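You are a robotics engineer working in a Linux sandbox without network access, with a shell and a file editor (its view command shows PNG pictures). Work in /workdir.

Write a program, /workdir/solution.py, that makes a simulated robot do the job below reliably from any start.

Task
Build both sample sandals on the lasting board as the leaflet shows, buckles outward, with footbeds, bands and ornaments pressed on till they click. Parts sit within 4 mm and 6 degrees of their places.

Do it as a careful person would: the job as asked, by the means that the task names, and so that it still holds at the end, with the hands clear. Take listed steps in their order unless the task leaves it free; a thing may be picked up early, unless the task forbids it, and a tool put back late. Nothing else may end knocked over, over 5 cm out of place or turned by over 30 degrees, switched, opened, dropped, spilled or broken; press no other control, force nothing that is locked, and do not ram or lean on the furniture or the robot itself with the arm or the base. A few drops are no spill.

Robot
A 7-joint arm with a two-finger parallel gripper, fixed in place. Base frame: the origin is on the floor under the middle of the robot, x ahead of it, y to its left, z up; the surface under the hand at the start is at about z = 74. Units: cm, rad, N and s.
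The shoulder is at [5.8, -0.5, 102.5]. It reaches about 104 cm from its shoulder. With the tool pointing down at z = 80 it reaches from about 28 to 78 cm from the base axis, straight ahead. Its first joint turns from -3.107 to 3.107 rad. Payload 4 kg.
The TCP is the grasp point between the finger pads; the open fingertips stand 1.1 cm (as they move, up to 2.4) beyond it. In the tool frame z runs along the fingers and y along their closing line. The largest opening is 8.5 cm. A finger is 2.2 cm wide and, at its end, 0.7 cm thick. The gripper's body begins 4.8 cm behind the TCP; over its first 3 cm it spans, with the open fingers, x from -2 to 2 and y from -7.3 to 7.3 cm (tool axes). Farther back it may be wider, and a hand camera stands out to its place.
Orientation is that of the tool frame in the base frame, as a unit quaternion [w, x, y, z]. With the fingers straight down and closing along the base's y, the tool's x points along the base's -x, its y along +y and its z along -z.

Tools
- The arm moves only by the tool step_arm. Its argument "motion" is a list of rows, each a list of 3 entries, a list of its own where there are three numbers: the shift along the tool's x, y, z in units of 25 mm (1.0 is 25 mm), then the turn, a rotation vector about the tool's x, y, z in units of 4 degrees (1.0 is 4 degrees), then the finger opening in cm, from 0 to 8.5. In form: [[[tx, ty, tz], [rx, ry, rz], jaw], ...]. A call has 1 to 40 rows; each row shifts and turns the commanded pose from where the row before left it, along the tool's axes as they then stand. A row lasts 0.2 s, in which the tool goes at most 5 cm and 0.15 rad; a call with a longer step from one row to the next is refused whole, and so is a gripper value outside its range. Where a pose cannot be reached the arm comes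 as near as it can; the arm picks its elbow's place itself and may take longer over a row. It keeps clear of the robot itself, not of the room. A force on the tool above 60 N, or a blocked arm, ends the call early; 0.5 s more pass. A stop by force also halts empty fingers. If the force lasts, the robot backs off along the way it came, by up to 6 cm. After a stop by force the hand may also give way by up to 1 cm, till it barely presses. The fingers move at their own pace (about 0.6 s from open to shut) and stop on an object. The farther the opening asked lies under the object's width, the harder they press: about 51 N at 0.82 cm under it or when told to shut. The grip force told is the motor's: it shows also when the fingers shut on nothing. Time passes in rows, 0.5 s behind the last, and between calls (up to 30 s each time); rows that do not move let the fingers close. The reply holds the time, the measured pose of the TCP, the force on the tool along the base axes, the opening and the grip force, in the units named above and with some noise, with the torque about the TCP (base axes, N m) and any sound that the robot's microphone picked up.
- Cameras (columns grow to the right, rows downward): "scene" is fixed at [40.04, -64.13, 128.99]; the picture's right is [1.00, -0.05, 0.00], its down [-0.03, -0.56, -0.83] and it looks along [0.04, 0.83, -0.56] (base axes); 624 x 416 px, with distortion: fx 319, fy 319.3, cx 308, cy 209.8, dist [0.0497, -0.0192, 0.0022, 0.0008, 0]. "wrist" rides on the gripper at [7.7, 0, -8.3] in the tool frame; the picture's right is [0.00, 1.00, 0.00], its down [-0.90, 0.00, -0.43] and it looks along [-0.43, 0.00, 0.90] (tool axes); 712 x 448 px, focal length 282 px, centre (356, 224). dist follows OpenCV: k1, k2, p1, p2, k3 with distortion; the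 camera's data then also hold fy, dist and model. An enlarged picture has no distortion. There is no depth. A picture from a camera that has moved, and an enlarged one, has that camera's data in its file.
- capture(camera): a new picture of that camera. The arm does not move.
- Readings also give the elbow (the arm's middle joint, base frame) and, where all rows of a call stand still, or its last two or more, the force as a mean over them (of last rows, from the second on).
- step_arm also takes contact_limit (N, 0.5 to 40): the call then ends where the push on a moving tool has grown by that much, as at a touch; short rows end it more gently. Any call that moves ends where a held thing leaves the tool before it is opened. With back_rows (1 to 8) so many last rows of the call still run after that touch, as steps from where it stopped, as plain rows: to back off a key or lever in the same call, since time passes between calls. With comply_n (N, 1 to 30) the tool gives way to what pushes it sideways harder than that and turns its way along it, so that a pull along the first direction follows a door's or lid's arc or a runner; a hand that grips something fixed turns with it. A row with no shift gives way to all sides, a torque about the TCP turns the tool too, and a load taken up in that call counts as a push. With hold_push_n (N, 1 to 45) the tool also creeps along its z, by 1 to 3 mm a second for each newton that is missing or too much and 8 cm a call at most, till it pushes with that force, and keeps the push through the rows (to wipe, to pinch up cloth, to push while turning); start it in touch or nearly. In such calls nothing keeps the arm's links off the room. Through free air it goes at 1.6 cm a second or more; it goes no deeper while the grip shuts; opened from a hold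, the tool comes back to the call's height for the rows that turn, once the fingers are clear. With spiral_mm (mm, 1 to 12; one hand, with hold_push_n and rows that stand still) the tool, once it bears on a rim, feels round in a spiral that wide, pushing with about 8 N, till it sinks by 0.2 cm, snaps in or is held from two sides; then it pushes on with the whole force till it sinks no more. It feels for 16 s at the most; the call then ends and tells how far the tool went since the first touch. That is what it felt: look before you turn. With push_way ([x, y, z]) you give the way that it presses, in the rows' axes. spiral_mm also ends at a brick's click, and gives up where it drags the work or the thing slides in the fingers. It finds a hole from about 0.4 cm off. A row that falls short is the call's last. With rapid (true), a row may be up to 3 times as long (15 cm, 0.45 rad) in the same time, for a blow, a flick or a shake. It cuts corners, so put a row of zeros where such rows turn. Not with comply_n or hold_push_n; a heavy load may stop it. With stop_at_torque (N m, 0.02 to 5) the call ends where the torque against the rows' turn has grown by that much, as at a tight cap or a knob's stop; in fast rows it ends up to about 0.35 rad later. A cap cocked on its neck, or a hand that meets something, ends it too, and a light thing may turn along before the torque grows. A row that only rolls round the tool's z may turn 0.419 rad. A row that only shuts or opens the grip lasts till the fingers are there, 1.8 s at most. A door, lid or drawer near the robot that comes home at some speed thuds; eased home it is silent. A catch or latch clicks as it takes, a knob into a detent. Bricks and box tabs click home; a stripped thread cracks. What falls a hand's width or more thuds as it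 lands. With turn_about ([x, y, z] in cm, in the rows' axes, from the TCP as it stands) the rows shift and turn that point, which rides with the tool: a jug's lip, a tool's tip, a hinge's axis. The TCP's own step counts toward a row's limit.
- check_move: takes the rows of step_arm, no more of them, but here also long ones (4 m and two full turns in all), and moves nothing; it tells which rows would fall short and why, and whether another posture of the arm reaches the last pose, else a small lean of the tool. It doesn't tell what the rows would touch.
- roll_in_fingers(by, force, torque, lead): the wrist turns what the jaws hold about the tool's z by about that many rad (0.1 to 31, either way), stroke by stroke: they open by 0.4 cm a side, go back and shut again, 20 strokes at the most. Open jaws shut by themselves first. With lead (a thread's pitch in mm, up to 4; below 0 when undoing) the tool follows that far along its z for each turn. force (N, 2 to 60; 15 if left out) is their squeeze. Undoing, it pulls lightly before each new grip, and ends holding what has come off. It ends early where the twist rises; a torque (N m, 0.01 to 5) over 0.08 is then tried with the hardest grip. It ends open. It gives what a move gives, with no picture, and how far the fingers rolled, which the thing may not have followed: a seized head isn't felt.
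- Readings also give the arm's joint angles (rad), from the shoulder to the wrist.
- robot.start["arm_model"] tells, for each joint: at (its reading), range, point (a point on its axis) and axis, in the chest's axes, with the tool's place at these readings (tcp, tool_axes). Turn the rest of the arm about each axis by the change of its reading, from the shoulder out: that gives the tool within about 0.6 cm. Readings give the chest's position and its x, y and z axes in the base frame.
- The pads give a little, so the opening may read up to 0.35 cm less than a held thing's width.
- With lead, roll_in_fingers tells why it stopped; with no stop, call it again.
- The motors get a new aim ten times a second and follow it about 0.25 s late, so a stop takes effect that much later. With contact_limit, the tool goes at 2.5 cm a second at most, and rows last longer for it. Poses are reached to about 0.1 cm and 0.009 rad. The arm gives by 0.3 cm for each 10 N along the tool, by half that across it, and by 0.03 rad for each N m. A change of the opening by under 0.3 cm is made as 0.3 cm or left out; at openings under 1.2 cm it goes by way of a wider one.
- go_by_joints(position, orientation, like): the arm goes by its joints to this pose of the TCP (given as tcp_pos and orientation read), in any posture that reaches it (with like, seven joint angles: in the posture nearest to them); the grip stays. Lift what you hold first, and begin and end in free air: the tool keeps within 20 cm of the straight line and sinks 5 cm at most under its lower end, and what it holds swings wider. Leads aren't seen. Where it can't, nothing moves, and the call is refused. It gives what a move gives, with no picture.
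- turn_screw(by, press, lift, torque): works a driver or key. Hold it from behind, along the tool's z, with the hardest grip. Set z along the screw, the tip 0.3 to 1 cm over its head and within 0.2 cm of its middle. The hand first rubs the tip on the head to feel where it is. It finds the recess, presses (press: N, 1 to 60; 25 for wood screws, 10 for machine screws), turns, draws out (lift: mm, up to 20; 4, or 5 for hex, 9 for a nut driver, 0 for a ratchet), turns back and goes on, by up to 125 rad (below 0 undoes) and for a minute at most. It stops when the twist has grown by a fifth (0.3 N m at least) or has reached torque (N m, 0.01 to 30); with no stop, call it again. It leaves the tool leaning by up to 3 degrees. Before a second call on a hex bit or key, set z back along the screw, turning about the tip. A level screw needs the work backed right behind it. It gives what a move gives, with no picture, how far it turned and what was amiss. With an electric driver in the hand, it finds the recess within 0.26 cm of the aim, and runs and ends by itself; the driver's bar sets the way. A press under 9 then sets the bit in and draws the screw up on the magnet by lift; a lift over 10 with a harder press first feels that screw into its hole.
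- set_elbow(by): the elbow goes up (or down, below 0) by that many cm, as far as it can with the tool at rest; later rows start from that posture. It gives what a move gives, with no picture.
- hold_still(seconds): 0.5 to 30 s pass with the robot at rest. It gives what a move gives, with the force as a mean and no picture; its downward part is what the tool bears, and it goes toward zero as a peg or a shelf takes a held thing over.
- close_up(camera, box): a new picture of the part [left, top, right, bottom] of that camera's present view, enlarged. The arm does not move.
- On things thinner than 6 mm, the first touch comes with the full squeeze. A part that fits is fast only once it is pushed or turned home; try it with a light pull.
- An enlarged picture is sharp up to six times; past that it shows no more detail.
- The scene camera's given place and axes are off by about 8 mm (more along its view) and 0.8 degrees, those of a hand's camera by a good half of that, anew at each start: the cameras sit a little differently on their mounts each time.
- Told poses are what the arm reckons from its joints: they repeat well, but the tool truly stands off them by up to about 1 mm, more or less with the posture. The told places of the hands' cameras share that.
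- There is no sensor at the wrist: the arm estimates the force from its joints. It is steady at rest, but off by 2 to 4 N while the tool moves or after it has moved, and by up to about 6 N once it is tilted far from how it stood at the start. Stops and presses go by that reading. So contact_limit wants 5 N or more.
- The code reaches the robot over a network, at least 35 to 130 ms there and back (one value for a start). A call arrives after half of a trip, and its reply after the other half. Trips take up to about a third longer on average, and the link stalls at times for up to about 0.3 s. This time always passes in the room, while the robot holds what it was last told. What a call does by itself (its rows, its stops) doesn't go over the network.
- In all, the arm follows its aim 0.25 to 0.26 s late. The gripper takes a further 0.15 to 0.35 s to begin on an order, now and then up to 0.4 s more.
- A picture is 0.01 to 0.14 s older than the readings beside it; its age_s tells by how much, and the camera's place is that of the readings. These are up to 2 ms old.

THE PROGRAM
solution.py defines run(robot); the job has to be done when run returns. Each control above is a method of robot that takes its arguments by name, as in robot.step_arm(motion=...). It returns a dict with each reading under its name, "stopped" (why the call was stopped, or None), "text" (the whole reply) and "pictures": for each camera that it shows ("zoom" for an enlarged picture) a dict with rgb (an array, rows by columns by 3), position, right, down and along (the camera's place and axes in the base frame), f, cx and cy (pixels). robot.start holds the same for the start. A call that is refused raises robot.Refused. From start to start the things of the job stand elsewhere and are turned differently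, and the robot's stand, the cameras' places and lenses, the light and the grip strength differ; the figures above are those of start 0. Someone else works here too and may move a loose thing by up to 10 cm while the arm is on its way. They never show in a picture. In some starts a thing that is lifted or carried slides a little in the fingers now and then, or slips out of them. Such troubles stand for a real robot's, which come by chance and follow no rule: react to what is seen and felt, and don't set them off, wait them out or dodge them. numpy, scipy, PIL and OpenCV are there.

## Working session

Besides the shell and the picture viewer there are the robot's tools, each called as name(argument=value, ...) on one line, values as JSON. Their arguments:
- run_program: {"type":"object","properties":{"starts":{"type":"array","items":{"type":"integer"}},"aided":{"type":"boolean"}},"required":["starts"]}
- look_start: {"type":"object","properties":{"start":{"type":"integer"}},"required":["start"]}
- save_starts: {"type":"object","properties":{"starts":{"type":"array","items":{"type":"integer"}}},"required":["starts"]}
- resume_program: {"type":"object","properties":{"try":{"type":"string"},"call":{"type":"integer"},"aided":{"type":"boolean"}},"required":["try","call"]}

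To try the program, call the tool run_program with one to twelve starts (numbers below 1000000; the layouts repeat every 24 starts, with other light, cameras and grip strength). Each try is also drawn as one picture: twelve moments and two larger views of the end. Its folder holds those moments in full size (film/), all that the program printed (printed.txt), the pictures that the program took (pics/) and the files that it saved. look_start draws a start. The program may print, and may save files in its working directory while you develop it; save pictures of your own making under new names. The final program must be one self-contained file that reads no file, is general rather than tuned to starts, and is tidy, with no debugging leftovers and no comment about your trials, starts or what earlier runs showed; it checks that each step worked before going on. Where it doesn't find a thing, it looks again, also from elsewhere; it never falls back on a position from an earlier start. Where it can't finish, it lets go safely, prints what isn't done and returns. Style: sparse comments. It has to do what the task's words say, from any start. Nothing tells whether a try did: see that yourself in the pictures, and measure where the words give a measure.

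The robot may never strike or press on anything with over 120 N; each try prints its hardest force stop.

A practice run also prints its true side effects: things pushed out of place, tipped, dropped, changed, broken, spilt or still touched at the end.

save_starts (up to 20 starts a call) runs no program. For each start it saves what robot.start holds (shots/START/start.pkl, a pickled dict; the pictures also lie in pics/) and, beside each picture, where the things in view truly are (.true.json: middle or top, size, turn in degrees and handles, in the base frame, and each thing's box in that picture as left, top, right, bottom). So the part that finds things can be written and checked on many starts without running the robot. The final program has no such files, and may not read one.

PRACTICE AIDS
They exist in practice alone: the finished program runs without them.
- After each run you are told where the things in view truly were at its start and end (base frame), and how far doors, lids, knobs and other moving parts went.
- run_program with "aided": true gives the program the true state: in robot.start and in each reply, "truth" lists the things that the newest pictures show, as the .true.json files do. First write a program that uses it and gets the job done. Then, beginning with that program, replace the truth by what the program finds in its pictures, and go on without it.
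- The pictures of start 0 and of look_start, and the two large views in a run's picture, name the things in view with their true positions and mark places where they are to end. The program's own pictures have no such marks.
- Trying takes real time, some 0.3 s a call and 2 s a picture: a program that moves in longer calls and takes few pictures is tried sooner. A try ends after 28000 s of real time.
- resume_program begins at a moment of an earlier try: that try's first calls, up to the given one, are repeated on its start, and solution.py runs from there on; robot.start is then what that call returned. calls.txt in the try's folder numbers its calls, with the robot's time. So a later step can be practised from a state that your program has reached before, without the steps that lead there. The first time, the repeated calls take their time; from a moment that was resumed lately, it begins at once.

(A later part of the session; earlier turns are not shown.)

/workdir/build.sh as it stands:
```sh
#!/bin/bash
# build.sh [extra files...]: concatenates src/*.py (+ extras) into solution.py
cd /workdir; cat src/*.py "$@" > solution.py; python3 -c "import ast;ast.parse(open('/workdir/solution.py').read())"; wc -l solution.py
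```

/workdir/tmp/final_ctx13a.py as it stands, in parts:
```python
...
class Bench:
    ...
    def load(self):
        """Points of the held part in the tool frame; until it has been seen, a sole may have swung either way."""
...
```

View /workdir/runs/063_start1101/film.png

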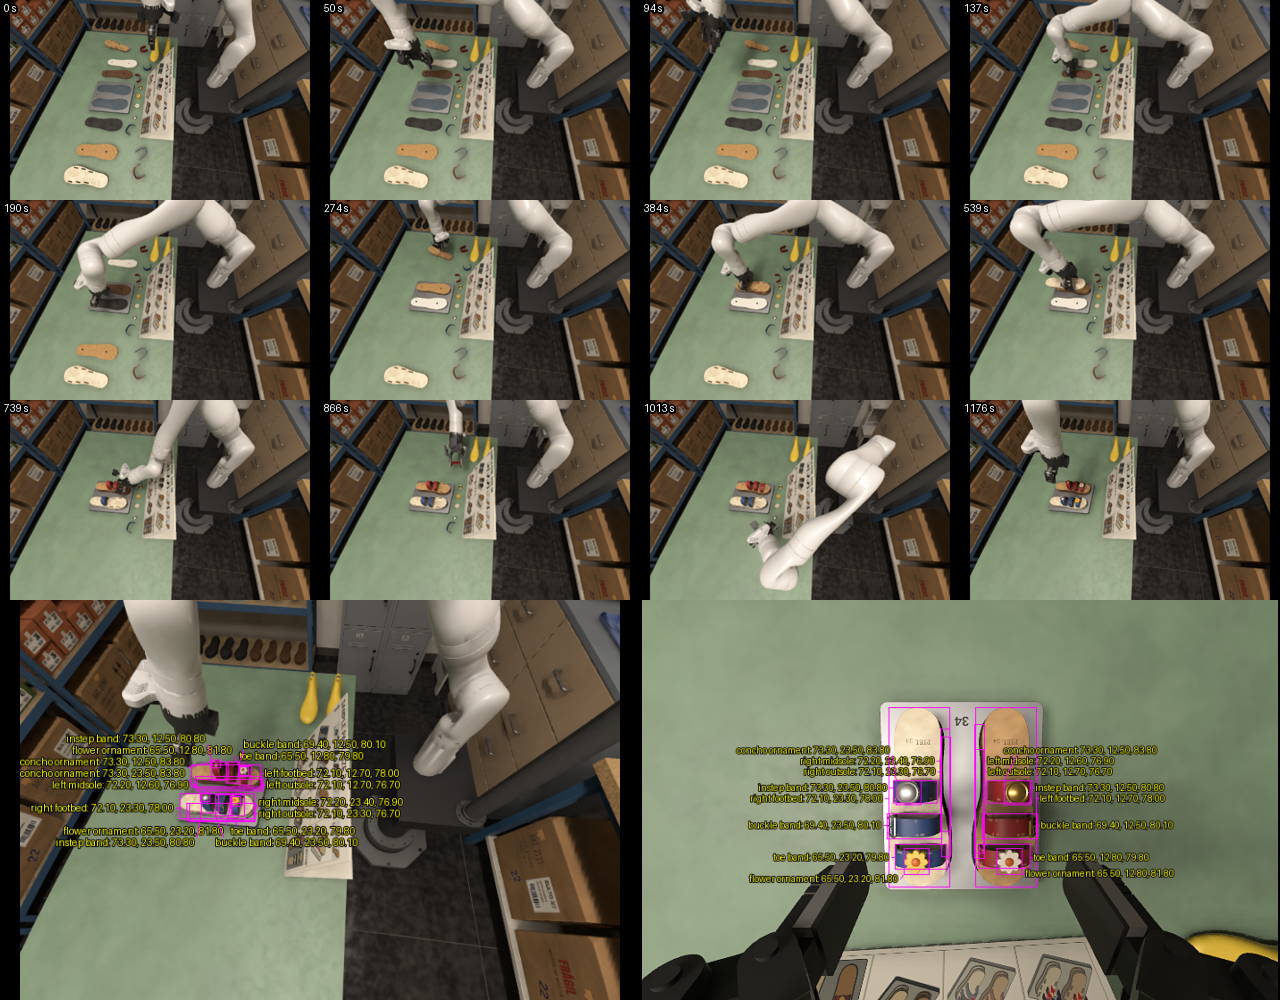

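run_program(starts=[1112,1113,1114,1115,1116,1117,1118,1119,1120,1121,1122,1123])

```text
start 1112: the program ran to its end; ended at 369 s after 195 calls; force stops 0; side effects: none; picture: runs/064_start1112/film.png
truly, at the start (base frame, cm): left outsole middle [69.3, 4.9, 75.1], turned 88.0 degrees; left midsole middle [68.4, 50.0, 74.5], turned 92.0 degrees; right outsole middle [67.5, 40.1, 75.1], turned 92.0 degrees; right midsole middle [65.8, -5.7, 74.5], turned 93.0 degrees; left footbed middle [67.8, -15.7, 74.5], turned 90.0 degrees; toe band middle [52.1, 6.4, 75.0], turned 147.0 degrees; flower ornament middle [49.5, 24.1, 74.5], turned 9.0 degrees; buckle band middle [41.9, 60.0, 75.0], turned 6.0 degrees; instep band middle [68.6, -30.3, 75.1], turned 52.0 degrees; concho ornament middle [50.3, 14.0, 74.5], turned 77.0 degrees; right footbed middle [63.8, 63.4, 74.5], turned 85.0 degrees; toe band middle [46.6, 48.8, 75.0], turned 178.0 degrees; flower ornament middle [51.3, 30.4, 74.5], turned 89.0 degrees; buckle band middle [43.3, -4.2, 75.0], turned -135.0 degrees; instep band middle [35.1, 49.1, 75.1], turned -84.0 degrees; concho ornament middle [52.9, 46.9, 74.5], turned -62.0 degrees
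truly, at the end (base frame, cm): left outsole middle [67.0, 17.8, 76.7], turned 90.0 degrees; left midsole middle [66.9, 17.8, 76.9], turned 90.0 degrees; right outsole middle [67.0, 28.3, 76.7], turned 90.0 degrees; right midsole middle [67.1, 28.4, 76.9], turned 90.0 degrees; left footbed middle [67.0, 17.8, 78.0], turned 90.0 degrees; buckle band middle [41.9, 60.0, 75.0], turned 6.0 degrees; right footbed middle [58.4, 62.0, 74.5], turned 114.0 degrees; toe band middle [46.6, 48.8, 75.0], turned 178.0 degrees; instep band middle [35.1, 49.1, 75.1], turned -84.0 degrees; concho ornament middle [52.9, 46.9, 74.5], turned -62.0 degrees; leaflet middle [36.6, 23.0, 87.3], turned 90.0 degrees; lasting board middle [67.0, 23.0, 75.0], turned 90.0 degrees
right footbed: there is no free way for the arm
right footbed: there is no free way for the arm
right footbed: there is no free way for the arm
right footbed: there is no free way for the arm
right footbed: there is no free way for the arm
right footbed: there is no free way for the arm
right footbed: there is no free way for the arm
right footbed: there is no free way for the arm
right footbed: there is no free way for the arm
right footbed: there is no free way for the arm
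right footbed: there is no free way for the arm
right footbed: there is no free way for the arm
right footbed: there is no free way for the arm
right footbed: there is no free way for the arm
right footbed: there is no free way for the arm
right footbed: there is no free way for the arm
right footbed: there is no free way for the arm
Stopped: the right footbed would not go on.
Not done: right footbed, left instep band, right instep band, left buckle band, right buckle band, left toe band, right toe band, left concho, right concho, left flower, right flower.

start 1113: the program ran to its end; ended at 821 s after 457 calls; force stops 0; side effects: none; picture: runs/064_start1113/film.png
truly, at the start (base frame, cm): left outsole middle [72.1, -5.2, 75.1], turned 92.0 degrees; left midsole middle [63.7, 41.6, 74.5], turned 94.0 degrees; right outsole middle [73.1, 30.9, 75.1], turned 93.0 degrees; right midsole middle [69.1, -15.8, 74.5], turned 86.0 degrees; left footbed middle [61.1, -39.5, 74.5], turned -97.0 degrees; toe band middle [53.8, -4.4, 75.0], turned -67.0 degrees; flower ornament middle [56.1, 28.9, 74.5], turned 77.0 degrees; buckle band middle [40.6, 46.9, 75.0], turned -95.0 degrees; instep band middle [73.5, -25.9, 75.1], turned -12.0 degrees; concho ornament middle [51.2, 2.4, 74.5], turned -94.0 degrees; right footbed middle [73.8, 60.8, 74.5], turned 30.0 degrees; toe band middle [48.3, 49.3, 75.0], turned -88.0 degrees; flower ornament middle [50.2, 18.9, 74.5], turned 112.0 degrees; buckle band middle [50.9, -13.8, 75.0], turned -174.0 degrees; instep band middle [50.4, 57.3, 75.1], turned 1.0 degrees; concho ornament middle [51.1, 33.3, 74.5], turned -172.0 degrees
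truly, at the end (base frame, cm): left outsole middle [67.1, 7.9, 76.7], turned 90.0 degrees; left midsole middle [67.1, 7.9, 76.9], turned 90.0 degrees; right outsole middle [67.1, 18.4, 76.7], turned 90.0 degrees; right midsole middle [67.1, 18.4, 76.9], turned 90.0 degrees; left footbed middle [67.1, 7.9, 78.0], turned 90.0 degrees; toe band middle [60.5, 8.1, 79.8], turned 90.0 degrees; flower ornament middle [60.5, 8.1, 81.8], turned 45.0 degrees; buckle band middle [64.4, 7.7, 80.1], turned 90.0 degrees; instep band middle [68.3, 7.7, 80.8], turned 90.0 degrees; concho ornament middle [68.3, 7.7, 83.8], turned -134.0 degrees; right footbed middle [67.1, 18.4, 78.0], turned 90.0 degrees; toe band middle [60.5, 18.1, 79.8], turned 90.0 degrees; flower ornament middle [60.5, 18.1, 81.8], turned 90.0 degrees; buckle band middle [64.4, 18.5, 80.1], turned 90.0 degrees; instep band middle [68.3, 18.5, 80.8], turned 90.0 degrees; concho ornament middle [68.3, 18.5, 83.8], turned 142.0 degrees
Both sandals are built.

start 1114: the program ran to its end; ended at 949 s after 536 calls; force stops 0; side effects: none; picture: runs/064_start1114/film.png
truly, at the start (base frame, cm): left outsole middle [67.5, -0.9, 75.1], turned 91.0 degrees; left midsole middle [70.9, 48.9, 74.5], turned 110.0 degrees; right outsole middle [70.0, 34.8, 75.1], turned 87.0 degrees; right midsole middle [70.4, -14.2, 74.5], turned 89.0 degrees; left footbed middle [77.6, -29.7, 74.5], turned 79.0 degrees; toe band middle [51.4, -4.9, 75.0], turned -15.0 degrees; flower ornament middle [51.0, 13.3, 74.5], turned 99.0 degrees; buckle band middle [44.9, 50.2, 75.0], turned -167.0 degrees; instep band middle [55.8, -24.4, 75.1], turned -101.0 degrees; concho ornament middle [50.6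, -13.5, 74.5], turned -180.0 degrees; right footbed middle [58.0, 67.6, 74.5], turned -59.0 degrees; toe band middle [54.2, 36.4, 75.0], turned -79.0 degrees; flower ornament middle [50.3, 1.5, 74.5], turned 73.0 degrees; buckle band middle [42.4, -7.2, 75.0], turned -152.0 degrees; instep band middle [52.9, 46.2, 75.1], turned -172.0 degrees; concho ornament middle [50.2, 25.2, 74.5], turned 89.0 degrees
truly, at the end (base frame, cm): left outsole middle [67.1, 12.8, 76.7], turned 90.0 degrees; left midsole middle [67.1, 12.9, 76.9], turned 90.0 degrees; right outsole middle [67.0, 23.4, 76.7], turned 90.0 degrees; right midsole middle [67.0, 23.4, 76.9], turned 90.0 degrees; left footbed middle [67.1, 12.8, 78.0], turned 90.0 degrees; toe band middle [60.5, 13.1, 79.8], turned -90.0 degrees; flower ornament middle [60.5, 13.1, 81.8], turned 90.0 degrees; buckle band middle [64.4, 12.7, 80.1], turned 90.0 degrees; instep band middle [68.3, 12.7, 80.8], turned 90.0 degrees; concho ornament middle [68.3, 12.7, 83.8], turned -177.0 degrees; right footbed middle [67.0, 23.4, 78.0], turned 90.0 degrees; toe band middle [60.4, 23.1, 79.8], turned 90.0 degrees; flower ornament middle [60.4, 23.1, 81.8], turned 90.0 degrees; buckle band middle [64.2, 23.5, 80.1], turned 91.0 degrees; instep band middle [68.2, 23.5, 80.8], turned -90.0 degrees; concho ornament middle [68.2, 23.5, 83.8], turned 93.0 degrees
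right footbed: the arm stopped in row 4: the held thing left the tool; the commanded pose is now the measured one
right instep band: the arm stopped on its way: the held thing left the tool; the commanded pose is now the measured one
left buckle band: the arm stopped in row 2: the held thing left the tool; the commanded pose is now the measured one
Both sandals are built.

start 1115: the program ran to its end; ended at 1009 s after 541 calls; force stops 0; side effects: none; picture: runs/064_start1115/film.png
truly, at the start (base frame, cm): left outsole middle [70.3, -0.2, 75.1], turned 92.0 degrees; left midsole middle [66.8, 46.8, 74.5], turned 93.0 degrees; right outsole middle [73.3, 36.9, 75.1], turned 91.0 degrees; right midsole middle [70.3, -10.3, 74.5], turned 89.0 degrees; left footbed middle [70.8, -27.3, 74.5], turned 143.0 degrees; toe band middle [44.3, -9.0, 75.0], turned 75.0 degrees; flower ornament middle [50.1, 29.0, 74.5], turned 92.0 degrees; buckle band middle [53.8, 56.9, 75.0], turned -175.0 degrees; instep band middle [53.6, -25.4, 75.1], turned -152.0 degrees; concho ornament middle [51.2, 9.8, 74.5], turned 172.0 degrees; right footbed middle [71.8, 59.8, 74.5], turned -107.0 degrees; toe band middle [50.5, 35.1, 76.0], turned 105.0 degrees; flower ornament middle [55.0, 3.7, 74.5], turned -33.0 degrees; buckle band middle [52.9, -13.1, 75.0], turned 70.0 degrees; instep band middle [39.5, 52.0, 75.1], turned 175.0 degrees; concho ornament middle [45.7, 47.0, 74.5], turned 21.0 degrees
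truly, at the end (base frame, cm): left outsole middle [67.0, 12.8, 76.7], turned 90.0 degrees; left midsole middle [67.0, 12.8, 76.9], turned 90.0 degrees; right outsole middle [67.1, 23.3, 76.7], turned 90.0 degrees; right midsole middle [67.1, 23.2, 76.9], turned 90.0 degrees; left footbed middle [67.0, 12.8, 78.0], turned 90.0 degrees; toe band middle [60.4, 13.0, 79.8], turned 90.0 degrees; flower ornament middle [60.4, 13.0, 81.8], turned 90.0 degrees; buckle band middle [64.3, 12.7, 80.1], turned 90.0 degrees; instep band middle [68.2, 12.7, 80.8], turned 90.0 degrees; concho ornament middle [68.2, 12.7, 83.8], turned -169.0 degrees; right footbed middle [67.1, 23.3, 78.0], turned 90.0 degrees; toe band middle [60.5, 23.0, 79.8], turned 90.0 degrees; flower ornament middle [60.5, 23.0, 81.8], turned -90.0 degrees; buckle band middle [64.4, 23.4, 80.1], turned 90.0 degrees; instep band middle [68.3, 23.4, 80.8], turned 90.0 degrees; concho ornament middle [68.3, 23.4, 83.8], turned 11.0 degrees
right outsole: the fingers missed it
right instep band: the fingers came down on something
Both sandals are built.

start 1116: the program ran to its end; ended at 841 s after 481 calls; force stops 0; side effects: none; picture: runs/064_start1116/film.png
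truly, at the start (base frame, cm): left outsole middle [61.8, 6.6, 75.1], turned 91.0 degrees; left midsole middle [62.5, 51.5, 74.5], turned 89.0 degrees; right outsole middle [64.5, 40.7, 75.1], turned 85.0 degrees; right midsole middle [63.8, -3.8, 74.5], turned 85.0 degrees; left footbed middle [66.3, -22.1, 74.5], turned -118.0 degrees; toe band middle [47.5, 6.3, 76.0], turned 89.0 degrees; flower ornament middle [45.1, 26.0, 74.5], turned 103.0 degrees; buckle band middle [44.9, 55.4, 75.0], turned -60.0 degrees; instep band middle [46.5, -3.6, 75.1], turned -142.0 degrees; concho ornament middle [46.9, 39.6, 74.5], turned -87.0 degrees; right footbed middle [64.5, 61.9, 74.5], turned 87.0 degrees; toe band middle [46.1, 47.2, 75.0], turned -4.0 degrees; flower ornament middle [45.2, 13.7, 74.5], turned 53.0 degrees; buckle band middle [38.9, -3.3, 75.0], turned -90.0 degrees; instep band middle [58.9, 74.2, 75.1], turned 10.0 degrees; concho ornament middle [46.2, 34.9, 74.5], turned 77.0 degrees
truly, at the end (base frame, cm): left outsole middle [62.2, 17.8, 76.7], turned 90.0 degrees; left midsole middle [62.1, 17.8, 76.9], turned 90.0 degrees; right outsole middle [62.0, 28.3, 76.7], turned 90.0 degrees; right midsole middle [62.1, 28.3, 76.9], turned 90.0 degrees; left footbed middle [62.2, 17.8, 78.0], turned 90.0 degrees; toe band middle [55.5, 18.0, 79.8], turned 90.0 degrees; flower ornament middle [55.5, 18.0, 81.8], turned 90.0 degrees; buckle band middle [59.4, 17.6, 80.1], turned 90.0 degrees; instep band middle [63.3, 17.6, 80.8], turned 90.0 degrees; concho ornament middle [63.3, 17.6, 83.8], turned -132.0 degrees; right footbed middle [62.0, 28.3, 78.0], turned 90.0 degrees; toe band middle [55.4, 28.2, 79.8], turned 90.0 degrees; flower ornament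 middle [55.4, 28.2, 81.8], turned 45.0 degrees; buckle band middle [59.3, 28.5, 80.1], turned 90.0 degrees; instep band middle [63.2, 28.5, 80.8], turned 89.0 degrees; concho ornament middle [63.2, 28.5, 83.8], turned 47.0 degrees
Both sandals are built.

start 1117: the program ran to its end; ended at 975 s after 514 calls; force stops 0; side effects: none; picture: runs/064_start1117/film.png
truly, at the start (base frame, cm): left outsole middle [69.3, -4.6, 75.1], turned 95.0 degrees; left midsole middle [67.5, 41.5, 74.5], turned 89.0 degrees; right outsole middle [68.5, 31.3, 75.1], turned 94.0 degrees; right midsole middle [72.8, -15.5, 74.5], turned -95.0 degrees; left footbed middle [78.6, -32.2, 74.5], turned -124.0 degrees; toe band middle [42.2, -14.2, 75.0], turned 117.0 degrees; flower ornament middle [50.8, 8.6, 74.5], turned -109.0 degrees; buckle band middle [39.0, 50.8, 75.0], turned -176.0 degrees; instep band middle [58.4, -38.0, 75.1], turned 31.0 degrees; concho ornament middle [52.2, -11.6, 74.5], turned -20.0 degrees; right footbed middle [67.9, 58.9, 74.5], turned -157.0 degrees; toe band middle [41.0, 39.2, 75.0], turned -51.0 degrees; flower ornament middle [52.3, -3.3, 74.5], turned 6.0 degrees; buckle band middle [54.7, -25.9, 75.0], turned -124.0 degrees; instep band middle [51.8, 43.3, 75.1], turned 131.0 degrees; concho ornament middle [52.1, 30.1, 74.5], turned 84.0 degrees
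truly, at the end (base frame, cm): left outsole middle [66.9, 7.7, 76.7], turned 90.0 degrees; left midsole middle [66.9, 7.7, 76.9], turned 90.0 degrees; right outsole middle [67.1, 18.3, 76.7], turned 89.0 degrees; right midsole middle [67.2, 18.2, 76.9], turned 89.0 degrees; left footbed middle [66.9, 7.7, 78.0], turned 90.0 degrees; toe band middle [60.3, 7.9, 79.8], turned 90.0 degrees; flower ornament middle [60.3, 7.9, 81.8], turned -135.0 degrees; buckle band middle [64.2, 7.5, 80.1], turned 90.0 degrees; instep band middle [68.1, 7.5, 80.8], turned 90.0 degrees; concho ornament middle [68.1, 7.5, 83.8], turned -41.0 degrees; right footbed middle [67.1, 18.3, 78.0], turned 89.0 degrees; toe band middle [60.5, 18.1, 79.8], turned 89.0 degrees; flower ornament middle [60.5, 18.1, 81.8], turned 0.0 degrees; buckle band middle [64.3, 18.4, 80.1], turned 89.0 degrees; instep band middle [68.3, 18.4, 80.8], turned 89.0 degrees; concho ornament middle [68.3, 18.4, 83.8], turned 88.0 degrees
Both sandals are built.

start 1118: the program ran to its end; ended at 962 s after 520 calls; force stops 0; side effects: none; picture: runs/064_start1118/film.png
truly, at the start (base frame, cm): left outsole middle [68.0, -4.4, 75.1], turned 93.0 degrees; left midsole middle [70.4, 41.8, 74.5], turned 92.0 degrees; right outsole middle [72.5, 31.4, 75.1], turned 88.0 degrees; right midsole middle [71.0, -17.2, 74.5], turned 91.0 degrees; left footbed middle [78.9, -34.2, 74.5], turned -125.0 degrees; toe band middle [46.3, -11.4, 75.0], turned -11.0 degrees; flower ornament middle [54.7, 39.0, 74.5], turned 175.0 degrees; buckle band middle [54.6, 29.8, 75.0], turned 98.0 degrees; instep band middle [61.9, -32.2, 75.1], turned -87.0 degrees; concho ornament middle [49.7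, 1.3, 74.5], turned 14.0 degrees; right footbed middle [72.6, 58.0, 74.5], turned -134.0 degrees; toe band middle [55.0, 51.3, 75.0], turned -166.0 degrees; flower ornament middle [51.0, 12.1, 74.5], turned 108.0 degrees; buckle band middle [54.8, -16.0, 75.0], turned -10.0 degrees; instep band middle [42.6, 49.1, 75.1], turned -90.0 degrees; concho ornament middle [49.8, 20.0, 74.5], turned 84.0 degrees
truly, at the end (base frame, cm): left outsole middle [67.1, 7.9, 76.7], turned 90.0 degrees; left midsole middle [67.1, 7.9, 76.9], turned 90.0 degrees; right outsole middle [67.1, 18.3, 76.7], turned 89.0 degrees; right midsole middle [67.1, 18.3, 76.9], turned 89.0 degrees; left footbed middle [67.1, 7.9, 78.0], turned 90.0 degrees; toe band middle [60.5, 8.1, 79.8], turned 90.0 degrees; flower ornament middle [60.5, 8.1, 81.8], turned 135.0 degrees; buckle band middle [64.4, 7.7, 80.1], turned 89.0 degrees; instep band middle [68.3, 7.7, 80.8], turned 89.0 degrees; concho ornament middle [68.3, 7.7, 83.8], turned 72.0 degrees; right footbed middle [67.1, 18.3, 78.0], turned 90.0 degrees; toe band middle [60.5, 18.1, 79.8], turned 90.0 degrees; flower ornament middle [60.5, 18.1, 81.8], turned 89.0 degrees; buckle band middle [64.3, 18.5, 80.1], turned 90.0 degrees; instep band middle [68.3, 18.5, 80.8], turned 89.0 degrees; concho ornament middle [68.3, 18.5, 83.8], turned 97.0 degrees
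left concho: it has tipped in the fingers
Both sandals are built.

start 1119: the program ran to its end; ended at 927 s after 510 calls; force stops 0; side effects: none; picture: runs/064_start1119/film.png
truly, at the start (base frame, cm): left outsole middle [73.0, 0.6, 75.1], turned 90.0 degrees; left midsole middle [75.3, 44.8, 74.5], turned 87.0 degrees; right outsole middle [68.2, 34.2, 75.1], turned 88.0 degrees; right midsole middle [68.7, -10.0, 74.5], turned 88.0 degrees; left footbed middle [71.8, -23.4, 74.5], turned -95.0 degrees; toe band middle [52.2, -9.0, 75.0], turned -156.0 degrees; flower ornament middle [49.7, 26.4, 74.5], turned -11.0 degrees; buckle band middle [57.0, 48.1, 75.0], turned 63.0 degrees; instep band middle [55.0, -22.5, 75.1], turned 62.0 degrees; concho ornament middle [56.4, 0.6, 74.5], turned 124.0 degrees; right footbed middle [44.4, 64.3, 74.5], turned -113.0 degrees; toe band middle [53.2, 36.4, 75.0], turned 42.0 degrees; flower ornament middle [49.5, 12.1, 74.5], turned 76.0 degrees; buckle band middle [42.7, -9.1, 75.0], turned -165.0 degrees; instep band middle [67.1, 60.4, 75.1], turned 118.0 degrees; concho ornament middle [50.9, 43.4, 74.5], turned -123.0 degrees
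truly, at the end (base frame, cm): left outsole middle [67.2, 12.8, 76.7], turned 90.0 degrees; left midsole middle [67.2, 12.7, 76.9], turned 90.0 degrees; right outsole middle [67.1, 23.3, 76.7], turned 90.0 degrees; right midsole middle [67.1, 23.4, 76.9], turned 90.0 degrees; left footbed middle [67.2, 12.8, 78.0], turned 90.0 degrees; toe band middle [60.5, 13.0, 79.8], turned -90.0 degrees; flower ornament middle [60.5, 13.0, 81.8], turned 0.0 degrees; buckle band middle [64.4, 12.6, 80.1], turned 90.0 degrees; instep band middle [68.3, 12.6, 80.8], turned -90.0 degrees; concho ornament middle [68.3, 12.6, 83.8], turned 153.0 degrees; right footbed middle [67.1, 23.3, 78.0], turned 89.0 degrees; toe band middle [60.5, 23.2, 79.8], turned 89.0 degrees; flower ornament middle [60.5, 23.2, 81.8], turned 89.0 degrees; buckle band middle [64.4, 23.5, 80.1], turned 89.0 degrees; instep band middle [68.3, 23.5, 80.8], turned 89.0 degrees; concho ornament middle [68.3, 23.5, 83.8], turned -169.0 degrees
right buckle band: it is not where it was
Both sandals are built.

start 1120: the program ran to its end; ended at 1222 s after 659 calls; force stops 0; side effects: none; picture: runs/064_start1120/film.png
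truly, at the start (base frame, cm): left outsole middle [65.0, 10.6, 75.1], turned 97.0 degrees; left midsole middle [65.1, 61.4, 74.5], turned 92.0 degrees; right outsole middle [69.5, 45.9, 75.1], turned -87.0 degrees; right midsole middle [63.8, -0.7, 74.5], turned 85.0 degrees; left footbed middle [65.9, -19.1, 74.5], turned 180.0 degrees; toe band middle [37.4, 3.2, 75.0], turned 165.0 degrees; flower ornament middle [48.5, 51.8, 74.5], turned -35.0 degrees; buckle band middle [41.3, 61.5, 75.0], turned 39.0 degrees; instep band middle [54.2, -14.5, 75.1], turned 99.0 degrees; concho ornament middle [50.0, 8.5, 74.5], turned -176.0 degrees; right footbed middle [52.4, 73.9, 74.5], turned 81.0 degrees; toe band middle [50.6, 42.8, 75.0], turned 158.0 degrees; flower ornament middle [47.1, 2.3, 74.5], turned 38.0 degrees; buckle band middle [46.2, -7.5, 75.0], turned -104.0 degrees; instep band middle [28.3, 65.6, 75.1], turned -167.0 degrees; concho ornament middle [55.2, 47.4, 74.5], turned -21.0 degrees
truly, at the end (base frame, cm): left outsole middle [62.0, 22.8, 76.7], turned 89.0 degrees; left midsole middle [62.0, 22.8, 76.9], turned 89.0 degrees; right outsole middle [62.0, 33.2, 76.7], turned 90.0 degrees; right midsole middle [62.0, 33.2, 76.9], turned 90.0 degrees; left footbed middle [62.0, 22.8, 78.0], turned 89.0 degrees; toe band middle [55.4, 23.1, 79.8], turned 89.0 degrees; flower ornament middle [55.4, 23.1, 81.8], turned -88.0 degrees; buckle band middle [59.3, 22.7, 80.1], turned 89.0 degrees; instep band middle [63.2, 22.6, 80.8], turned -91.0 degrees; concho ornament middle [63.2, 22.6, 83.8], turned 167.0 degrees; right footbed middle [62.0, 33.2, 78.0], turned 90.0 degrees; toe band middle [55.4, 33.0, 79.8], turned 90.0 degrees; flower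 ornament middle [55.4, 33.0, 81.8], turned 0.0 degrees; buckle band middle [59.3, 33.3, 80.1], turned 90.0 degrees; instep band middle [63.2, 33.4, 80.8], turned 90.0 degrees; concho ornament middle [63.2, 33.4, 83.8], turned -31.0 degrees
right instep band: the arm stopped in row 5: the held thing left the tool; the commanded pose is now the measured one
left flower: the arm stopped in row 5: the held thing left the tool; the commanded pose is now the measured one
Both sandals are built.

start 1121: the program ran to its end; ended at 1256 s after 660 calls; force stops 0; side effects: none; picture: runs/064_start1121/film.png
truly, at the start (base frame, cm): left outsole middle [71.3, 5.5, 75.1], turned 91.0 degrees; left midsole middle [70.2, 50.5, 74.5], turned 92.0 degrees; right outsole middle [72.5, 40.3, 75.1], turned -90.0 degrees; right midsole middle [67.9, -5.0, 74.5], turned 85.0 degrees; left footbed middle [66.1, -23.2, 74.5], turned 18.0 degrees; toe band middle [51.7, -1.5, 75.0], turned -148.0 degrees; flower ornament middle [50.1, 31.5, 74.5], turned 119.0 degrees; instep band middle [53.8, -22.6, 75.1], turned 60.0 degrees; concho ornament middle [57.0, 5.3, 74.5], turned -144.0 degrees; right footbed middle [64.3, 65.5, 74.5], turned 101.0 degrees; toe band middle [55.7, 42.4, 75.0], turned -175.0 degrees; flower ornament middle [50.9, 24.4, 74.5], turned 106.0 degrees; buckle band middle [42.1, -3.8, 75.0], turned -23.0 degrees; instep band middle [36.4, 66.9, 75.1], turned 23.0 degrees; concho ornament middle [51.8, 52.3, 74.5], turned 140.0 degrees; leaflet middle [36.6, 23.0, 87.3], turned 90.0 degrees
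truly, at the end (base frame, cm): left outsole middle [67.2, 17.8, 76.7], turned 90.0 degrees; left midsole middle [67.1, 17.8, 76.9], turned 90.0 degrees; right outsole middle [67.0, 28.3, 76.7], turned 89.0 degrees; right midsole middle [66.9, 28.3, 76.9], turned 89.0 degrees; left footbed middle [67.2, 17.8, 78.0], turned 90.0 degrees; toe band middle [60.5, 18.0, 79.8], turned 90.0 degrees; flower ornament middle [60.5, 18.0, 81.8], turned 90.0 degrees; buckle band middle [64.4, 17.6, 80.1], turned 90.0 degrees; instep band middle [68.3, 17.6, 80.8], turned -90.0 degrees; concho ornament middle [68.3, 17.6, 83.8], turned -160.0 degrees; right footbed middle [67.0, 28.3, 78.0], turned 90.0 degrees; toe band middle [60.4, 28.1, 79.8], turned 90.0 degrees; flower ornament middle [60.4, 28.1, 81.8], turned 90.0 degrees; buckle band middle [64.2, 28.5, 80.1], turned 90.0 degrees; instep band middle [68.2, 28.4, 80.8], turned 89.0 degrees; concho ornament middle [68.2, 28.4, 83.8], turned 118.0 degrees
right outsole: the arm stopped in row 5: the held thing left the tool; the commanded pose is now the measured one
left midsole: the arm stopped in row 5: the held thing left the tool; the commanded pose is now the measured one
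left midsole: the arm stopped in row 5: the held thing left the tool; the commanded pose is now the measured one
left midsole: the arm stopped on its way: the held thing left the tool; the commanded pose is now the measured one
right buckle band: the arm stopped on its way: the held thing left the tool; the commanded pose is now the measured one
right toe band: the arm stopped in row 2: the held thing left the tool; the commanded pose is now the measured one
Both sandals are built.

start 1122: the program ran to its end; ended at 1007 s after 540 calls; force stops 0; side effects: none; picture: runs/064_start1122/film.png
truly, at the start (base frame, cm): left outsole middle [73.9, 10.7, 75.1], turned 95.0 degrees; left midsole middle [72.8, 55.7, 74.5], turned 91.0 degrees; right outsole middle [73.6, 46.5, 75.1], turned 90.0 degrees; right midsole middle [72.8, 0.4, 74.5], turned 87.0 degrees; left footbed middle [71.5, -21.6, 74.5], turned -45.0 degrees; toe band middle [55.5, 16.6, 76.0], turned 90.0 degrees; flower ornament middle [54.8, 29.2, 74.5], turned 0.0 degrees; buckle band middle [41.6, 60.1, 75.0], turned -43.0 degrees; instep band middle [48.8, 1.8, 75.1], turned 68.0 degrees; concho ornament middle [57.4, -14.7, 74.5], turned -124.0 degrees; right footbed middle [64.3, 69.7, 74.5], turned -72.0 degrees; toe band middle [56.8, 56.4, 75.0], turned 117.0 degrees; flower ornament middle [55.0, 25.0, 74.5], turned 92.0 degrees; buckle band middle [69.9, -7.8, 75.0], turned -172.0 degrees; instep band middle [56.8, 47.8, 75.1], turned -3.0 degrees; concho ornament middle [55.6, 42.4, 74.5], turned -176.0 degrees
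truly, at the end (base frame, cm): left outsole middle [72.2, 22.8, 76.7], turned 90.0 degrees; left midsole middle [72.1, 22.8, 76.9], turned 90.0 degrees; right outsole middle [72.2, 33.3, 76.7], turned 90.0 degrees; right midsole middle [72.2, 33.4, 76.9], turned 90.0 degrees; left footbed middle [72.2, 22.8, 78.0], turned 90.0 degrees; toe band middle [65.5, 23.1, 79.8], turned 90.0 degrees; flower ornament middle [65.5, 23.1, 81.8], turned 0.0 degrees; buckle band middle [69.4, 22.7, 80.1], turned 90.0 degrees; instep band middle [73.3, 22.7, 80.8], turned 90.0 degrees; concho ornament middle [73.3, 22.7, 83.8], turned -109.0 degrees; right footbed middle [72.2, 33.3, 78.0], turned 89.0 degrees; toe band middle [65.5, 33.2, 79.8], turned 90.0 degrees; flower ornament middle [65.5, 33.2, 81.8], turned 90.0 degrees; buckle band middle [69.4, 33.5, 80.1], turned 89.0 degrees; instep band middle [73.3, 33.4, 80.8], turned 89.0 degrees; concho ornament middle [73.3, 33.4, 83.8], turned 173.0 degrees
Both sandals are built.

start 1123: the program ran to its end; ended at 895 s after 488 calls; force stops 0; side effects: none; picture: runs/064_start1123/film.png
truly, at the start (base frame, cm): left outsole middle [64.9, 5.7, 75.1], turned 97.0 degrees; left midsole middle [63.9, 51.6, 74.5], turned 90.0 degrees; right outsole middle [65.3, 40.4, 75.1], turned 83.0 degrees; right midsole middle [62.5, -5.5, 74.5], turned 89.0 degrees; left footbed middle [64.0, -15.0, 74.5], turned 89.0 degrees; toe band middle [47.8, 3.5, 76.0], turned 102.0 degrees; flower ornament middle [45.6, 30.5, 74.5], turned -170.0 degrees; buckle band middle [43.8, 54.4, 75.0], turned 103.0 degrees; instep band middle [50.1, -24.9, 75.1], turned 144.0 degrees; concho ornament middle [45.2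, 13.6, 74.5], turned 31.0 degrees; right footbed middle [60.1, 68.2, 74.5], turned 35.0 degrees; toe band middle [47.2, 39.6, 75.0], turned -109.0 degrees; flower ornament middle [35.6, -3.6, 74.5], turned 32.0 degrees; buckle band middle [48.8, -6.0, 75.0], turned 93.0 degrees; instep band middle [35.4, 65.4, 75.1], turned -132.0 degrees; leaflet middle [31.6, 23.0, 87.3], turned 90.0 degrees
truly, at the end (base frame, cm): left outsole middle [61.9, 17.7, 76.7], turned 90.0 degrees; left midsole middle [62.0, 17.8, 76.9], turned 90.0 degrees; right outsole middle [62.1, 28.3, 76.9], turned 90.0 degrees; right midsole middle [62.1, 28.3, 77.1], turned 90.0 degrees; left footbed middle [61.9, 17.7, 78.0], turned 90.0 degrees; toe band middle [55.3, 18.0, 79.8], turned 90.0 degrees; flower ornament middle [55.3, 18.0, 81.8], turned 180.0 degrees; buckle band middle [59.1, 17.6, 80.1], turned 90.0 degrees; instep band middle [63.1, 17.6, 80.8], turned 90.0 degrees; concho ornament middle [63.1, 17.6, 83.8], turned 60.0 degrees; right footbed middle [62.1, 28.3, 78.2], turned 90.0 degrees; toe band middle [55.5, 28.1, 79.9], turned 90.0 degrees; flower ornament middle [55.4, 28.1, 81.9], turned 45.0 degrees; buckle band middle [59.3, 28.4, 80.2], turned 90.0 degrees; instep band middle [63.3, 28.5, 81.0], turned 90.0 degrees; concho ornament middle [63.2, 28.4, 84.0], turned 45.0 degrees
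right outsole: the fingers missed it
left footbed: the arm stopped on its way: the held thing left the tool; the commanded pose is now the measured one
Both sandals are built.
```

```bash
cd /workdir; ls runs/064_start1112 | head; tail -42 runs/064_start1112/calls.txt | cut -c1-260
```

```text
calls.txt
film
film.png
pics
printed.txt
solution.py
154 270.9 s step_arm
155 272.9 s step_arm
156 273.6 s step_arm
157 277.2 s step_arm
158 278.1 s step_arm
159 280.1 s step_arm
160 281.2 s go_by_joints
161 284.4 s go_by_joints
162 284.4 s close_up
163 287.0 s step_arm
164 290.7 s go_by_joints
165 292.1 s go_by_joints
166 292.1 s close_up
167 293.0 s step_arm
168 296.0 s step_arm
169 298.8 s step_arm
170 300.5 s step_arm
171 301.2 s step_arm
172 304.8 s step_arm
173 305.7 s step_arm
174 307.8 s step_arm
175 312.6 s step_arm
176 313.7 s step_arm
177 319.7 s step_arm
178 320.9 s step_arm
179 325.8 s step_arm
180 326.9 s step_arm
181 330.5 s step_arm
182 331.6 s step_arm
183 334.5 s step_arm
184 337.4 s step_arm
185 340.3 s step_arm
186 343.2 s step_arm
187 346.1 s step_arm
188 349.0 s step_arm
189 351.8 s step_arm
190 354.6 s step_arm
191 357.4 s step_arm
192 360.3 s step_arm
193 363.1 s step_arm
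194 365.9 s step_arm
195 368.8 s step_arm
```

View /workdir/runs/064_start1112/film.png

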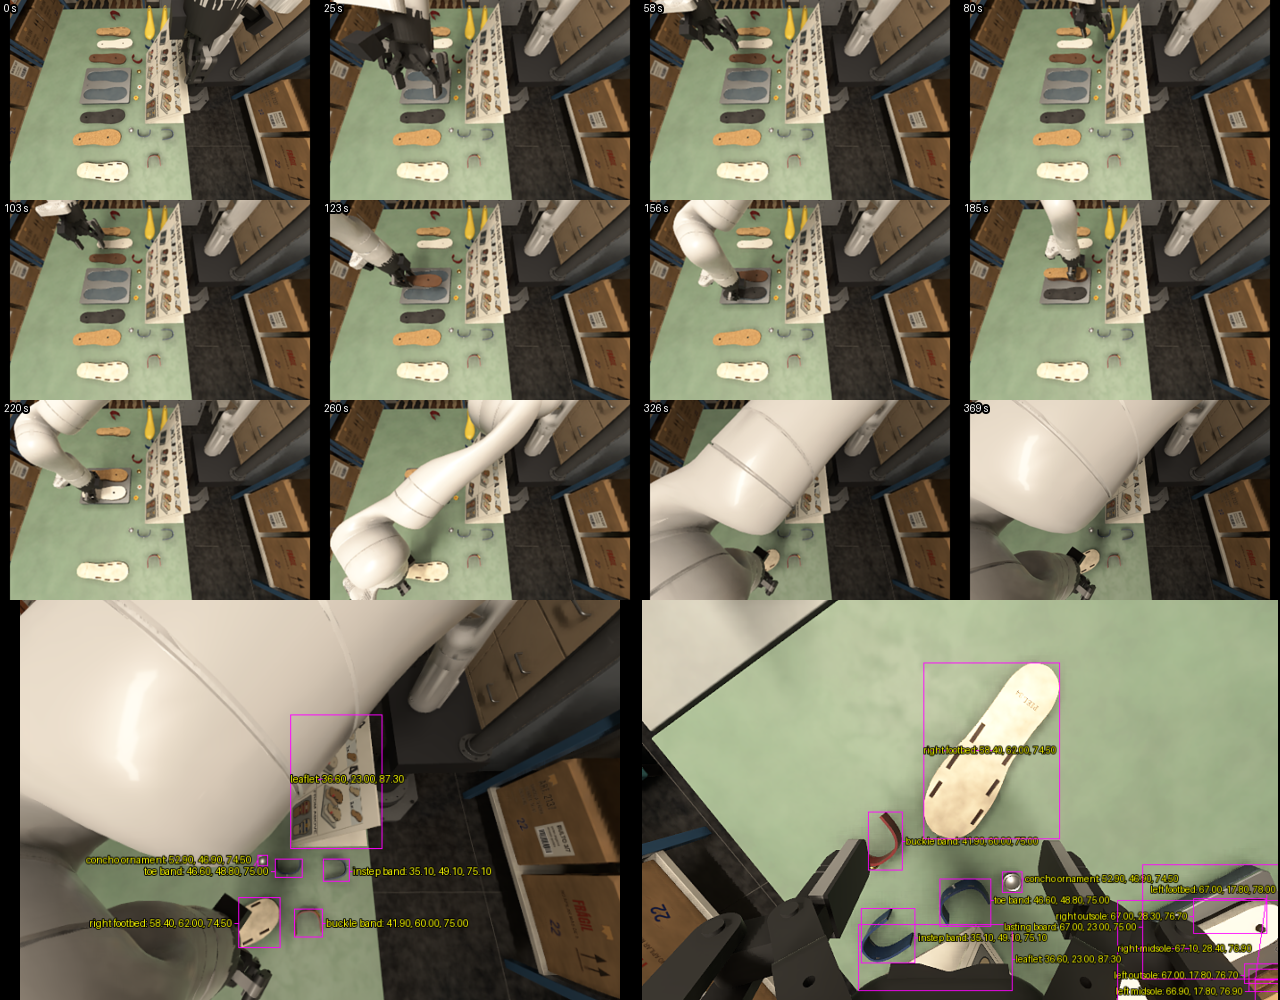

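```bash
cd /workdir && ./build.sh tmp/dbg.py; python3 -c "
import json,glob
for r in sorted(glob.glob('runs/06[34]*')):
    f=glob.glob(r+'/pics/000_scene.json')
    if f: print(r[5:], json.load(open(f[0]))['position'])
"
```

```text
2411 solution.py
063_start1100 [40.62, -49.34, 129.06]
063_start1101 [40.04, 49.58, 144.54]
063_start1102 [40.51, 49.84, 144.69]
063_start1103 [5.22, 49.37, 144.78]
063_start1104 [39.91, -64.16, 144.97]
063_start1105 [5.42, -49.34, 144.89]
063_start1106 [39.73, 64.58, 144.66]
063_start1107 [4.87, -64.59, 144.62]
063_start1108 [22.42, 49.66, 144.68]
063_start1109 [5.67, -49.45, 144.99]
063_start1110 [22.59, 49.72, 128.76]
063_start1111 [22.81, -49.54, 129.1]
064_start1112 [39.99, 49.69, 128.58]
064_start1113 [40.31, -49.48, 144.73]
064_start1114 [22.67, -49.54, 128.92]
064_start1115 [40.26, 49.67, 128.62]
064_start1116 [22.55, -64.29, 129.04]
064_start1117 [5.49, 49.56, 144.76]
064_start1118 [22.53, -49.6, 144.77]
064_start1119 [5.87, -64.54, 145.21]
064_start1120 [22.56, -64.26, 145.11]
064_start1121 [22.67, -49.52, 144.93]
064_start1122 [40.08, 64.49, 144.67]
064_start1123 [22.3, -49.33, 144.84]
```

run_program(starts=[1112,1123])

```text
start 1112: the program ran to its end; ended at 402 s after 209 calls; force stops 0; side effects: none; picture: runs/065_start1112/film.png
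truly, at the start (base frame, cm): left outsole middle [69.3, 4.9, 75.1], turned 88.0 degrees; left midsole middle [68.4, 50.0, 74.5], turned 92.0 degrees; right outsole middle [67.5, 40.1, 75.1], turned 92.0 degrees; right midsole middle [65.8, -5.7, 74.5], turned 93.0 degrees; left footbed middle [67.8, -15.7, 74.5], turned 90.0 degrees; toe band middle [52.1, 6.4, 75.0], turned 147.0 degrees; flower ornament middle [49.5, 24.1, 74.5], turned 9.0 degrees; buckle band middle [41.9, 60.0, 75.0], turned 6.0 degrees; instep band middle [68.6, -30.3, 75.1], turned 52.0 degrees; concho ornament middle [50.3, 14.0, 74.5], turned 77.0 degrees; right footbed middle [63.8, 63.4, 74.5], turned 85.0 degrees; toe band middle [46.6, 48.8, 75.0], turned 178.0 degrees; flower ornament middle [51.3, 30.4, 74.5], turned 89.0 degrees; buckle band middle [43.3, -4.2, 75.0], turned -135.0 degrees; instep band middle [35.1, 49.1, 75.1], turned -84.0 degrees; concho ornament middle [52.9, 46.9, 74.5], turned -62.0 degrees
truly, at the end (base frame, cm): right outsole middle [67.0, 28.2, 76.7], turned 90.0 degrees; right midsole middle [67.0, 28.2, 76.9], turned 90.0 degrees; buckle band middle [41.9, 60.0, 75.0], turned 6.0 degrees; right footbed middle [59.4, 61.0, 74.5], turned 102.0 degrees; toe band middle [46.6, 48.8, 75.0], turned 178.0 degrees; instep band middle [35.1, 49.1, 75.1], turned -84.0 degrees; concho ornament middle [52.9, 46.9, 74.5], turned -62.0 degrees; leaflet middle [36.6, 23.0, 87.3], turned 90.0 degrees; lasting board middle [67.0, 23.0, 75.0], turned 90.0 degrees
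left outsole: the fingers missed it
right footbed: there is no free way for the arm
right footbed: there is no free way for the arm
right footbed: there is no free way for the arm
right footbed: there is no free way for the arm
right footbed: there is no free way for the arm
right footbed: there is no free way for the arm
right footbed: there is no free way for the arm
right footbed: there is no free way for the arm
right footbed: there is no free way for the arm
right footbed: there is no free way for the arm
right footbed: there is no free way for the arm
right footbed: there is no free way for the arm
right footbed: there is no free way for the arm
right footbed: there is no free way for the arm
right footbed: there is no free way for the arm
right footbed: there is no free way for the arm
right footbed: there is no free way for the arm
Traceback (most recent call last):
  File "solution.py", line 2353, in run
    builder.add(part)
    ~~~~~~~~~~~^^^^^^
  File "solution.py", line 1934, in add
    raise Trouble(f'the {part.name} would not go on')
<run_path>.Trouble: the right footbed would not go on
Stopped: the right footbed would not go on.
Not done: right footbed, left instep band, right instep band, left buckle band, right buckle band, left toe band, right toe band, left concho, right concho, left flower, right flower.

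start 1123: the program ran to its end; ended at 988 s after 542 calls; force stops 0; side effects: none; picture: runs/065_start1123/film.png
truly, at the start (base frame, cm): left outsole middle [64.9, 5.7, 75.1], turned 97.0 degrees; left midsole middle [63.9, 51.6, 74.5], turned 90.0 degrees; right outsole middle [65.3, 40.4, 75.1], turned 83.0 degrees; right midsole middle [62.5, -5.5, 74.5], turned 89.0 degrees; left footbed middle [64.0, -15.0, 74.5], turned 89.0 degrees; toe band middle [47.8, 3.5, 76.0], turned 102.0 degrees; flower ornament middle [45.6, 30.5, 74.5], turned -170.0 degrees; buckle band middle [43.8, 54.4, 75.0], turned 103.0 degrees; instep band middle [50.1, -24.9, 75.1], turned 144.0 degrees; concho ornament middle [45.2, 13.6, 74.5], turned 31.0 degrees; right footbed middle [60.1, 68.2, 74.5], turned 35.0 degrees; toe band middle [47.2, 39.6, 75.0], turned -109.0 degrees; flower ornament middle [35.6, -3.6, 74.5], turned 32.0 degrees; buckle band middle [48.8, -6.0, 75.0], turned 93.0 degrees; instep band middle [35.4, 65.4, 75.1], turned -132.0 degrees; leaflet middle [31.6, 23.0, 87.3], turned 90.0 degrees
truly, at the end (base frame, cm): left outsole middle [62.1, 17.8, 76.7], turned 90.0 degrees; left midsole middle [62.2, 17.8, 76.9], turned 90.0 degrees; right outsole middle [61.9, 28.2, 76.7], turned 90.0 degrees; right midsole middle [61.9, 28.2, 76.9], turned 90.0 degrees; left footbed middle [62.1, 17.8, 78.0], turned 90.0 degrees; toe band middle [55.5, 18.0, 79.8], turned 90.0 degrees; flower ornament middle [55.5, 18.0, 81.8], turned -180.0 degrees; buckle band middle [59.4, 17.7, 80.1], turned 90.0 degrees; instep band middle [63.3, 17.7, 80.8], turned 90.0 degrees; concho ornament middle [63.3, 17.7, 83.8], turned 60.0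 degrees; right footbed middle [61.9, 28.2, 78.0], turned 90.0 degrees; toe band middle [55.3, 28.0, 79.8], turned 90.0 degrees; flower ornament middle [55.3, 28.0, 81.8], turned 45.0 degrees; buckle band middle [59.2, 28.3, 80.1], turned 90.0 degrees; instep band middle [63.1, 28.3, 80.8], turned 90.0 degrees; concho ornament middle [63.1, 28.3, 83.8], turned 49.0 degrees
right buckle band: the arm stopped on its way: the held thing left the tool; the commanded pose is now the measured one
right toe band: the arm stopped on its way: the held thing left the tool; the commanded pose is now the measured one
Both sandals are built.
```

```bash
cd /workdir; n=$(grep -n "advance right footbed" runs/065_start1112/log.txt | head -1 | cut -d: -f1); sed -n "$n,$((n+50))p" runs/065_start1112/log.txt | sed 's/joints allow.*//' | cut -c1-200
```

```text
[163] advance right footbed (63.67,63.56,74.00 y85.4 t0.0) direct inf here inf final 0.17
[163] drag (67.86,62.91,77.67 y-44.5 t147.0) [-8.5  3.1  0. ]
[164]     step_arm 3  [69.62, 17.52, 86.12] F [0.8, -0.2, -0.1] gap 0.8 0.1  mean force: [0.87, -0.19, -0.11] 
[164]     swing [0.27, 1.02, 0.01, 0.8, -0.0, 1.34, -0.23] -> [0.79, 1.28, 0.0, 0.44, -0.0, 0.85, 0.0] [67.9, 62.9, 84.2]
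[166] view 46
[166] sight (63.67,63.56,74.00 y85.4 t0.0) (63.77,63.41,74.00 y85.4 t0.0) 1.0
[167]     step_arm 1  [67.92, 62.78, 83.12] F [-0.7, -0.6, 1.7] gap 0.8 0.1  
[168]     step_arm 12 {'contact_limit': 6} [67.97, 62.79, 78.66] F [-0.3, -1.4, 0.0] gap 0.8 0.1  
[169]     step_arm 12 {'contact_limit': 6} [68.03, 62.86, 77.76] F [-1.4, -0.3, 2.1] gap 0.8 0.0 stopped in row 12: the force on the tool changed by as much as was asked; the commanded pose now lies o
[170]     step_arm 6 {'contact_limit': 6} [68.04, 62.82, 77.76] F [-0.4, -0.2, 1.7] gap 0.8 0.4 stopped in row 6: the force on the tool changed by as much as was asked; the commanded pose now lies on 
[171]     step_arm 1  [68.04, 62.83, 77.76] F [-0.6, -0.4, 2.9] gap 0.8 0.2  
[172]     step_arm 15  [59.45, 65.88, 77.75] F [1.5, -1.0, 1.1] gap 0.8 0.0  
[173]     step_arm 2  [59.44, 65.83, 81.04] F [-0.5, -1.0, 0.6] gap 0.8 0.1  
[174]     step_arm 3  [59.42, 65.83, 81.14] F [0.1, -3.0, -0.5] gap 8.52 0.0  mean force: [-0.03, -2.59, -0.35] 
[174]     swing [0.92, 1.17, 0.04, 0.78, 0.06, 0.62, -0.16] -> [0.99, 1.17, 0.0, 0.78, 0.11, 0.62, -0.19] [54.1, 69.8, 81.1]
[175]     swing [0.99, 1.18, 0.0, 0.78, 0.1, 0.62, -0.18] -> [1.19, 0.82, 0.0, 0.81, 0.44, 1.22, -1.02] [44.0, 61.7, 102.8]
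[177] view 47
[177] CHECKPOINT right footbed
[177] advance right footbed (55.23,66.48,74.00 y85.6 t0.0) direct 3.92 here 1.85 final 0.17
[177] drag (48.28,67.39,77.67 y-32.1 t165.0) [ 4.5 -7.8  0. ]
[178]     step_arm 3  [44.0, 61.68, 102.75] F [-0.5, -1.2, 0.2] gap 0.88 0.0  mean force: [-0.55, -1.21, 0.13] 
[178]     swing [1.2, 0.82, 0.02, 0.8, 0.43, 1.22, -1.01] -> [1.09, 1.3, 0.0, 0.09, -0.0, 1.48, -0.0] [42.8, 70.6, 89.2]
[179]     swing [1.09, 1.31, -0.05, 0.08, 0.05, 1.49, -0.01] -> [1.01, 1.26, 0.0, 0.34, -0.0, 1.27, -0.0] [48.3, 67.4, 84.2]
[181] view 48
[181] sight (55.23,66.48,74.00 y85.6 t0.0) (55.21,66.41,74.00 y85.4 t0.0) 0.89
[182]     step_arm 1  [48.31, 67.35, 83.14] F [0.5, 0.3, 1.2] gap 0.88 0.1  
[183]     step_arm 12 {'contact_limit': 6} [48.25, 67.34, 78.64] F [1.9, -0.3, -0.5] gap 0.88 0.0  
[184]     step_arm 12 {'contact_limit': 6} [48.25, 67.32, 77.75] F [0.2, 1.5, 1.8] gap 0.88 0.1 stopped in row 10: the force on the tool changed by as much as was asked; the commanded pose now lies on
[185]     step_arm 6 {'contact_limit': 6} [48.25, 67.32, 77.75] F [2.3, 0.1, 1.2] gap 0.88 0.1 stopped in row 6: the force on the tool changed by as much as was asked; the commanded pose now lies on t
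[186]     step_arm 1  [48.25, 67.32, 77.75] F [2.3, 0.1, 1.9] gap 0.88 0.1  
[187]     step_arm 15  [52.71, 59.54, 77.75] F [-1.6, -0.9, 3.6] gap 0.76 0.0  
[188]     step_arm 2  [52.75, 59.52, 81.11] F [-1.1, -2.0, -0.8] gap 0.76 0.0  
[189]     step_arm 3  [52.74, 59.54, 81.1] F [-1.2, -1.9, -1.2] gap 8.52 0.0  mean force: [-1.16, -1.96, -1.15] 
[189] TROUBLE there is no free way for the arm
[190]     step_arm 2  [52.71, 59.51, 84.09] F [1.1, -1.6, -1.0] gap 8.52 0.0  
[190] CHECKPOINT right footbed
[191]     step_arm 3  [52.74, 59.53, 84.03] F [1.1, -1.7, -1.0] gap 8.52 0.1  mean force: [1.1, -1.67, -1.01] 
[191] TROUBLE there is no free way for the arm
[192]     step_arm 2  [52.76, 59.55, 87.12] F [0.8, 0.4, -0.8] gap 8.52 0.0  
[192] CHECKPOINT right footbed
[193]     step_arm 3  [52.75, 59.54, 87.02] F [0.9, -0.1, -0.1] gap 8.52 0.1  mean force: [0.92, -0.14, -0.06] 
[193] TROUBLE there is no free way for the arm
[194]     step_arm 2  [52.75, 59.54, 90.08] F [-1.4, -1.3, -2.2] gap 8.52 0.0  
[194] CHECKPOINT right footbed
[195]     step_arm 3  [52.77, 59.54, 90.03] F [-0.4, -1.4, -1.5] gap 8.52 0.0  mean force: [-0.45, -1.42, -1.53] 
[195] TROUBLE there is no free way for the arm
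[195] CHECKPOINT right footbed
[196]     step_arm 3  [52.77, 59.54, 90.04] F [-0.4, -1.4, -1.6] gap 8.52 0.1  mean force: [-0.46, -1.42, -1.54] 
[196] TROUBLE there is no free way for the arm
[196] CHECKPOINT right footbed
[197]     step_arm 3  [52.77, 59.54, 90.04] F [-0.4, -1.4, -1.5] gap 8.52 0.2  mean force: [-0.44, -1.42, -1.53] 
```

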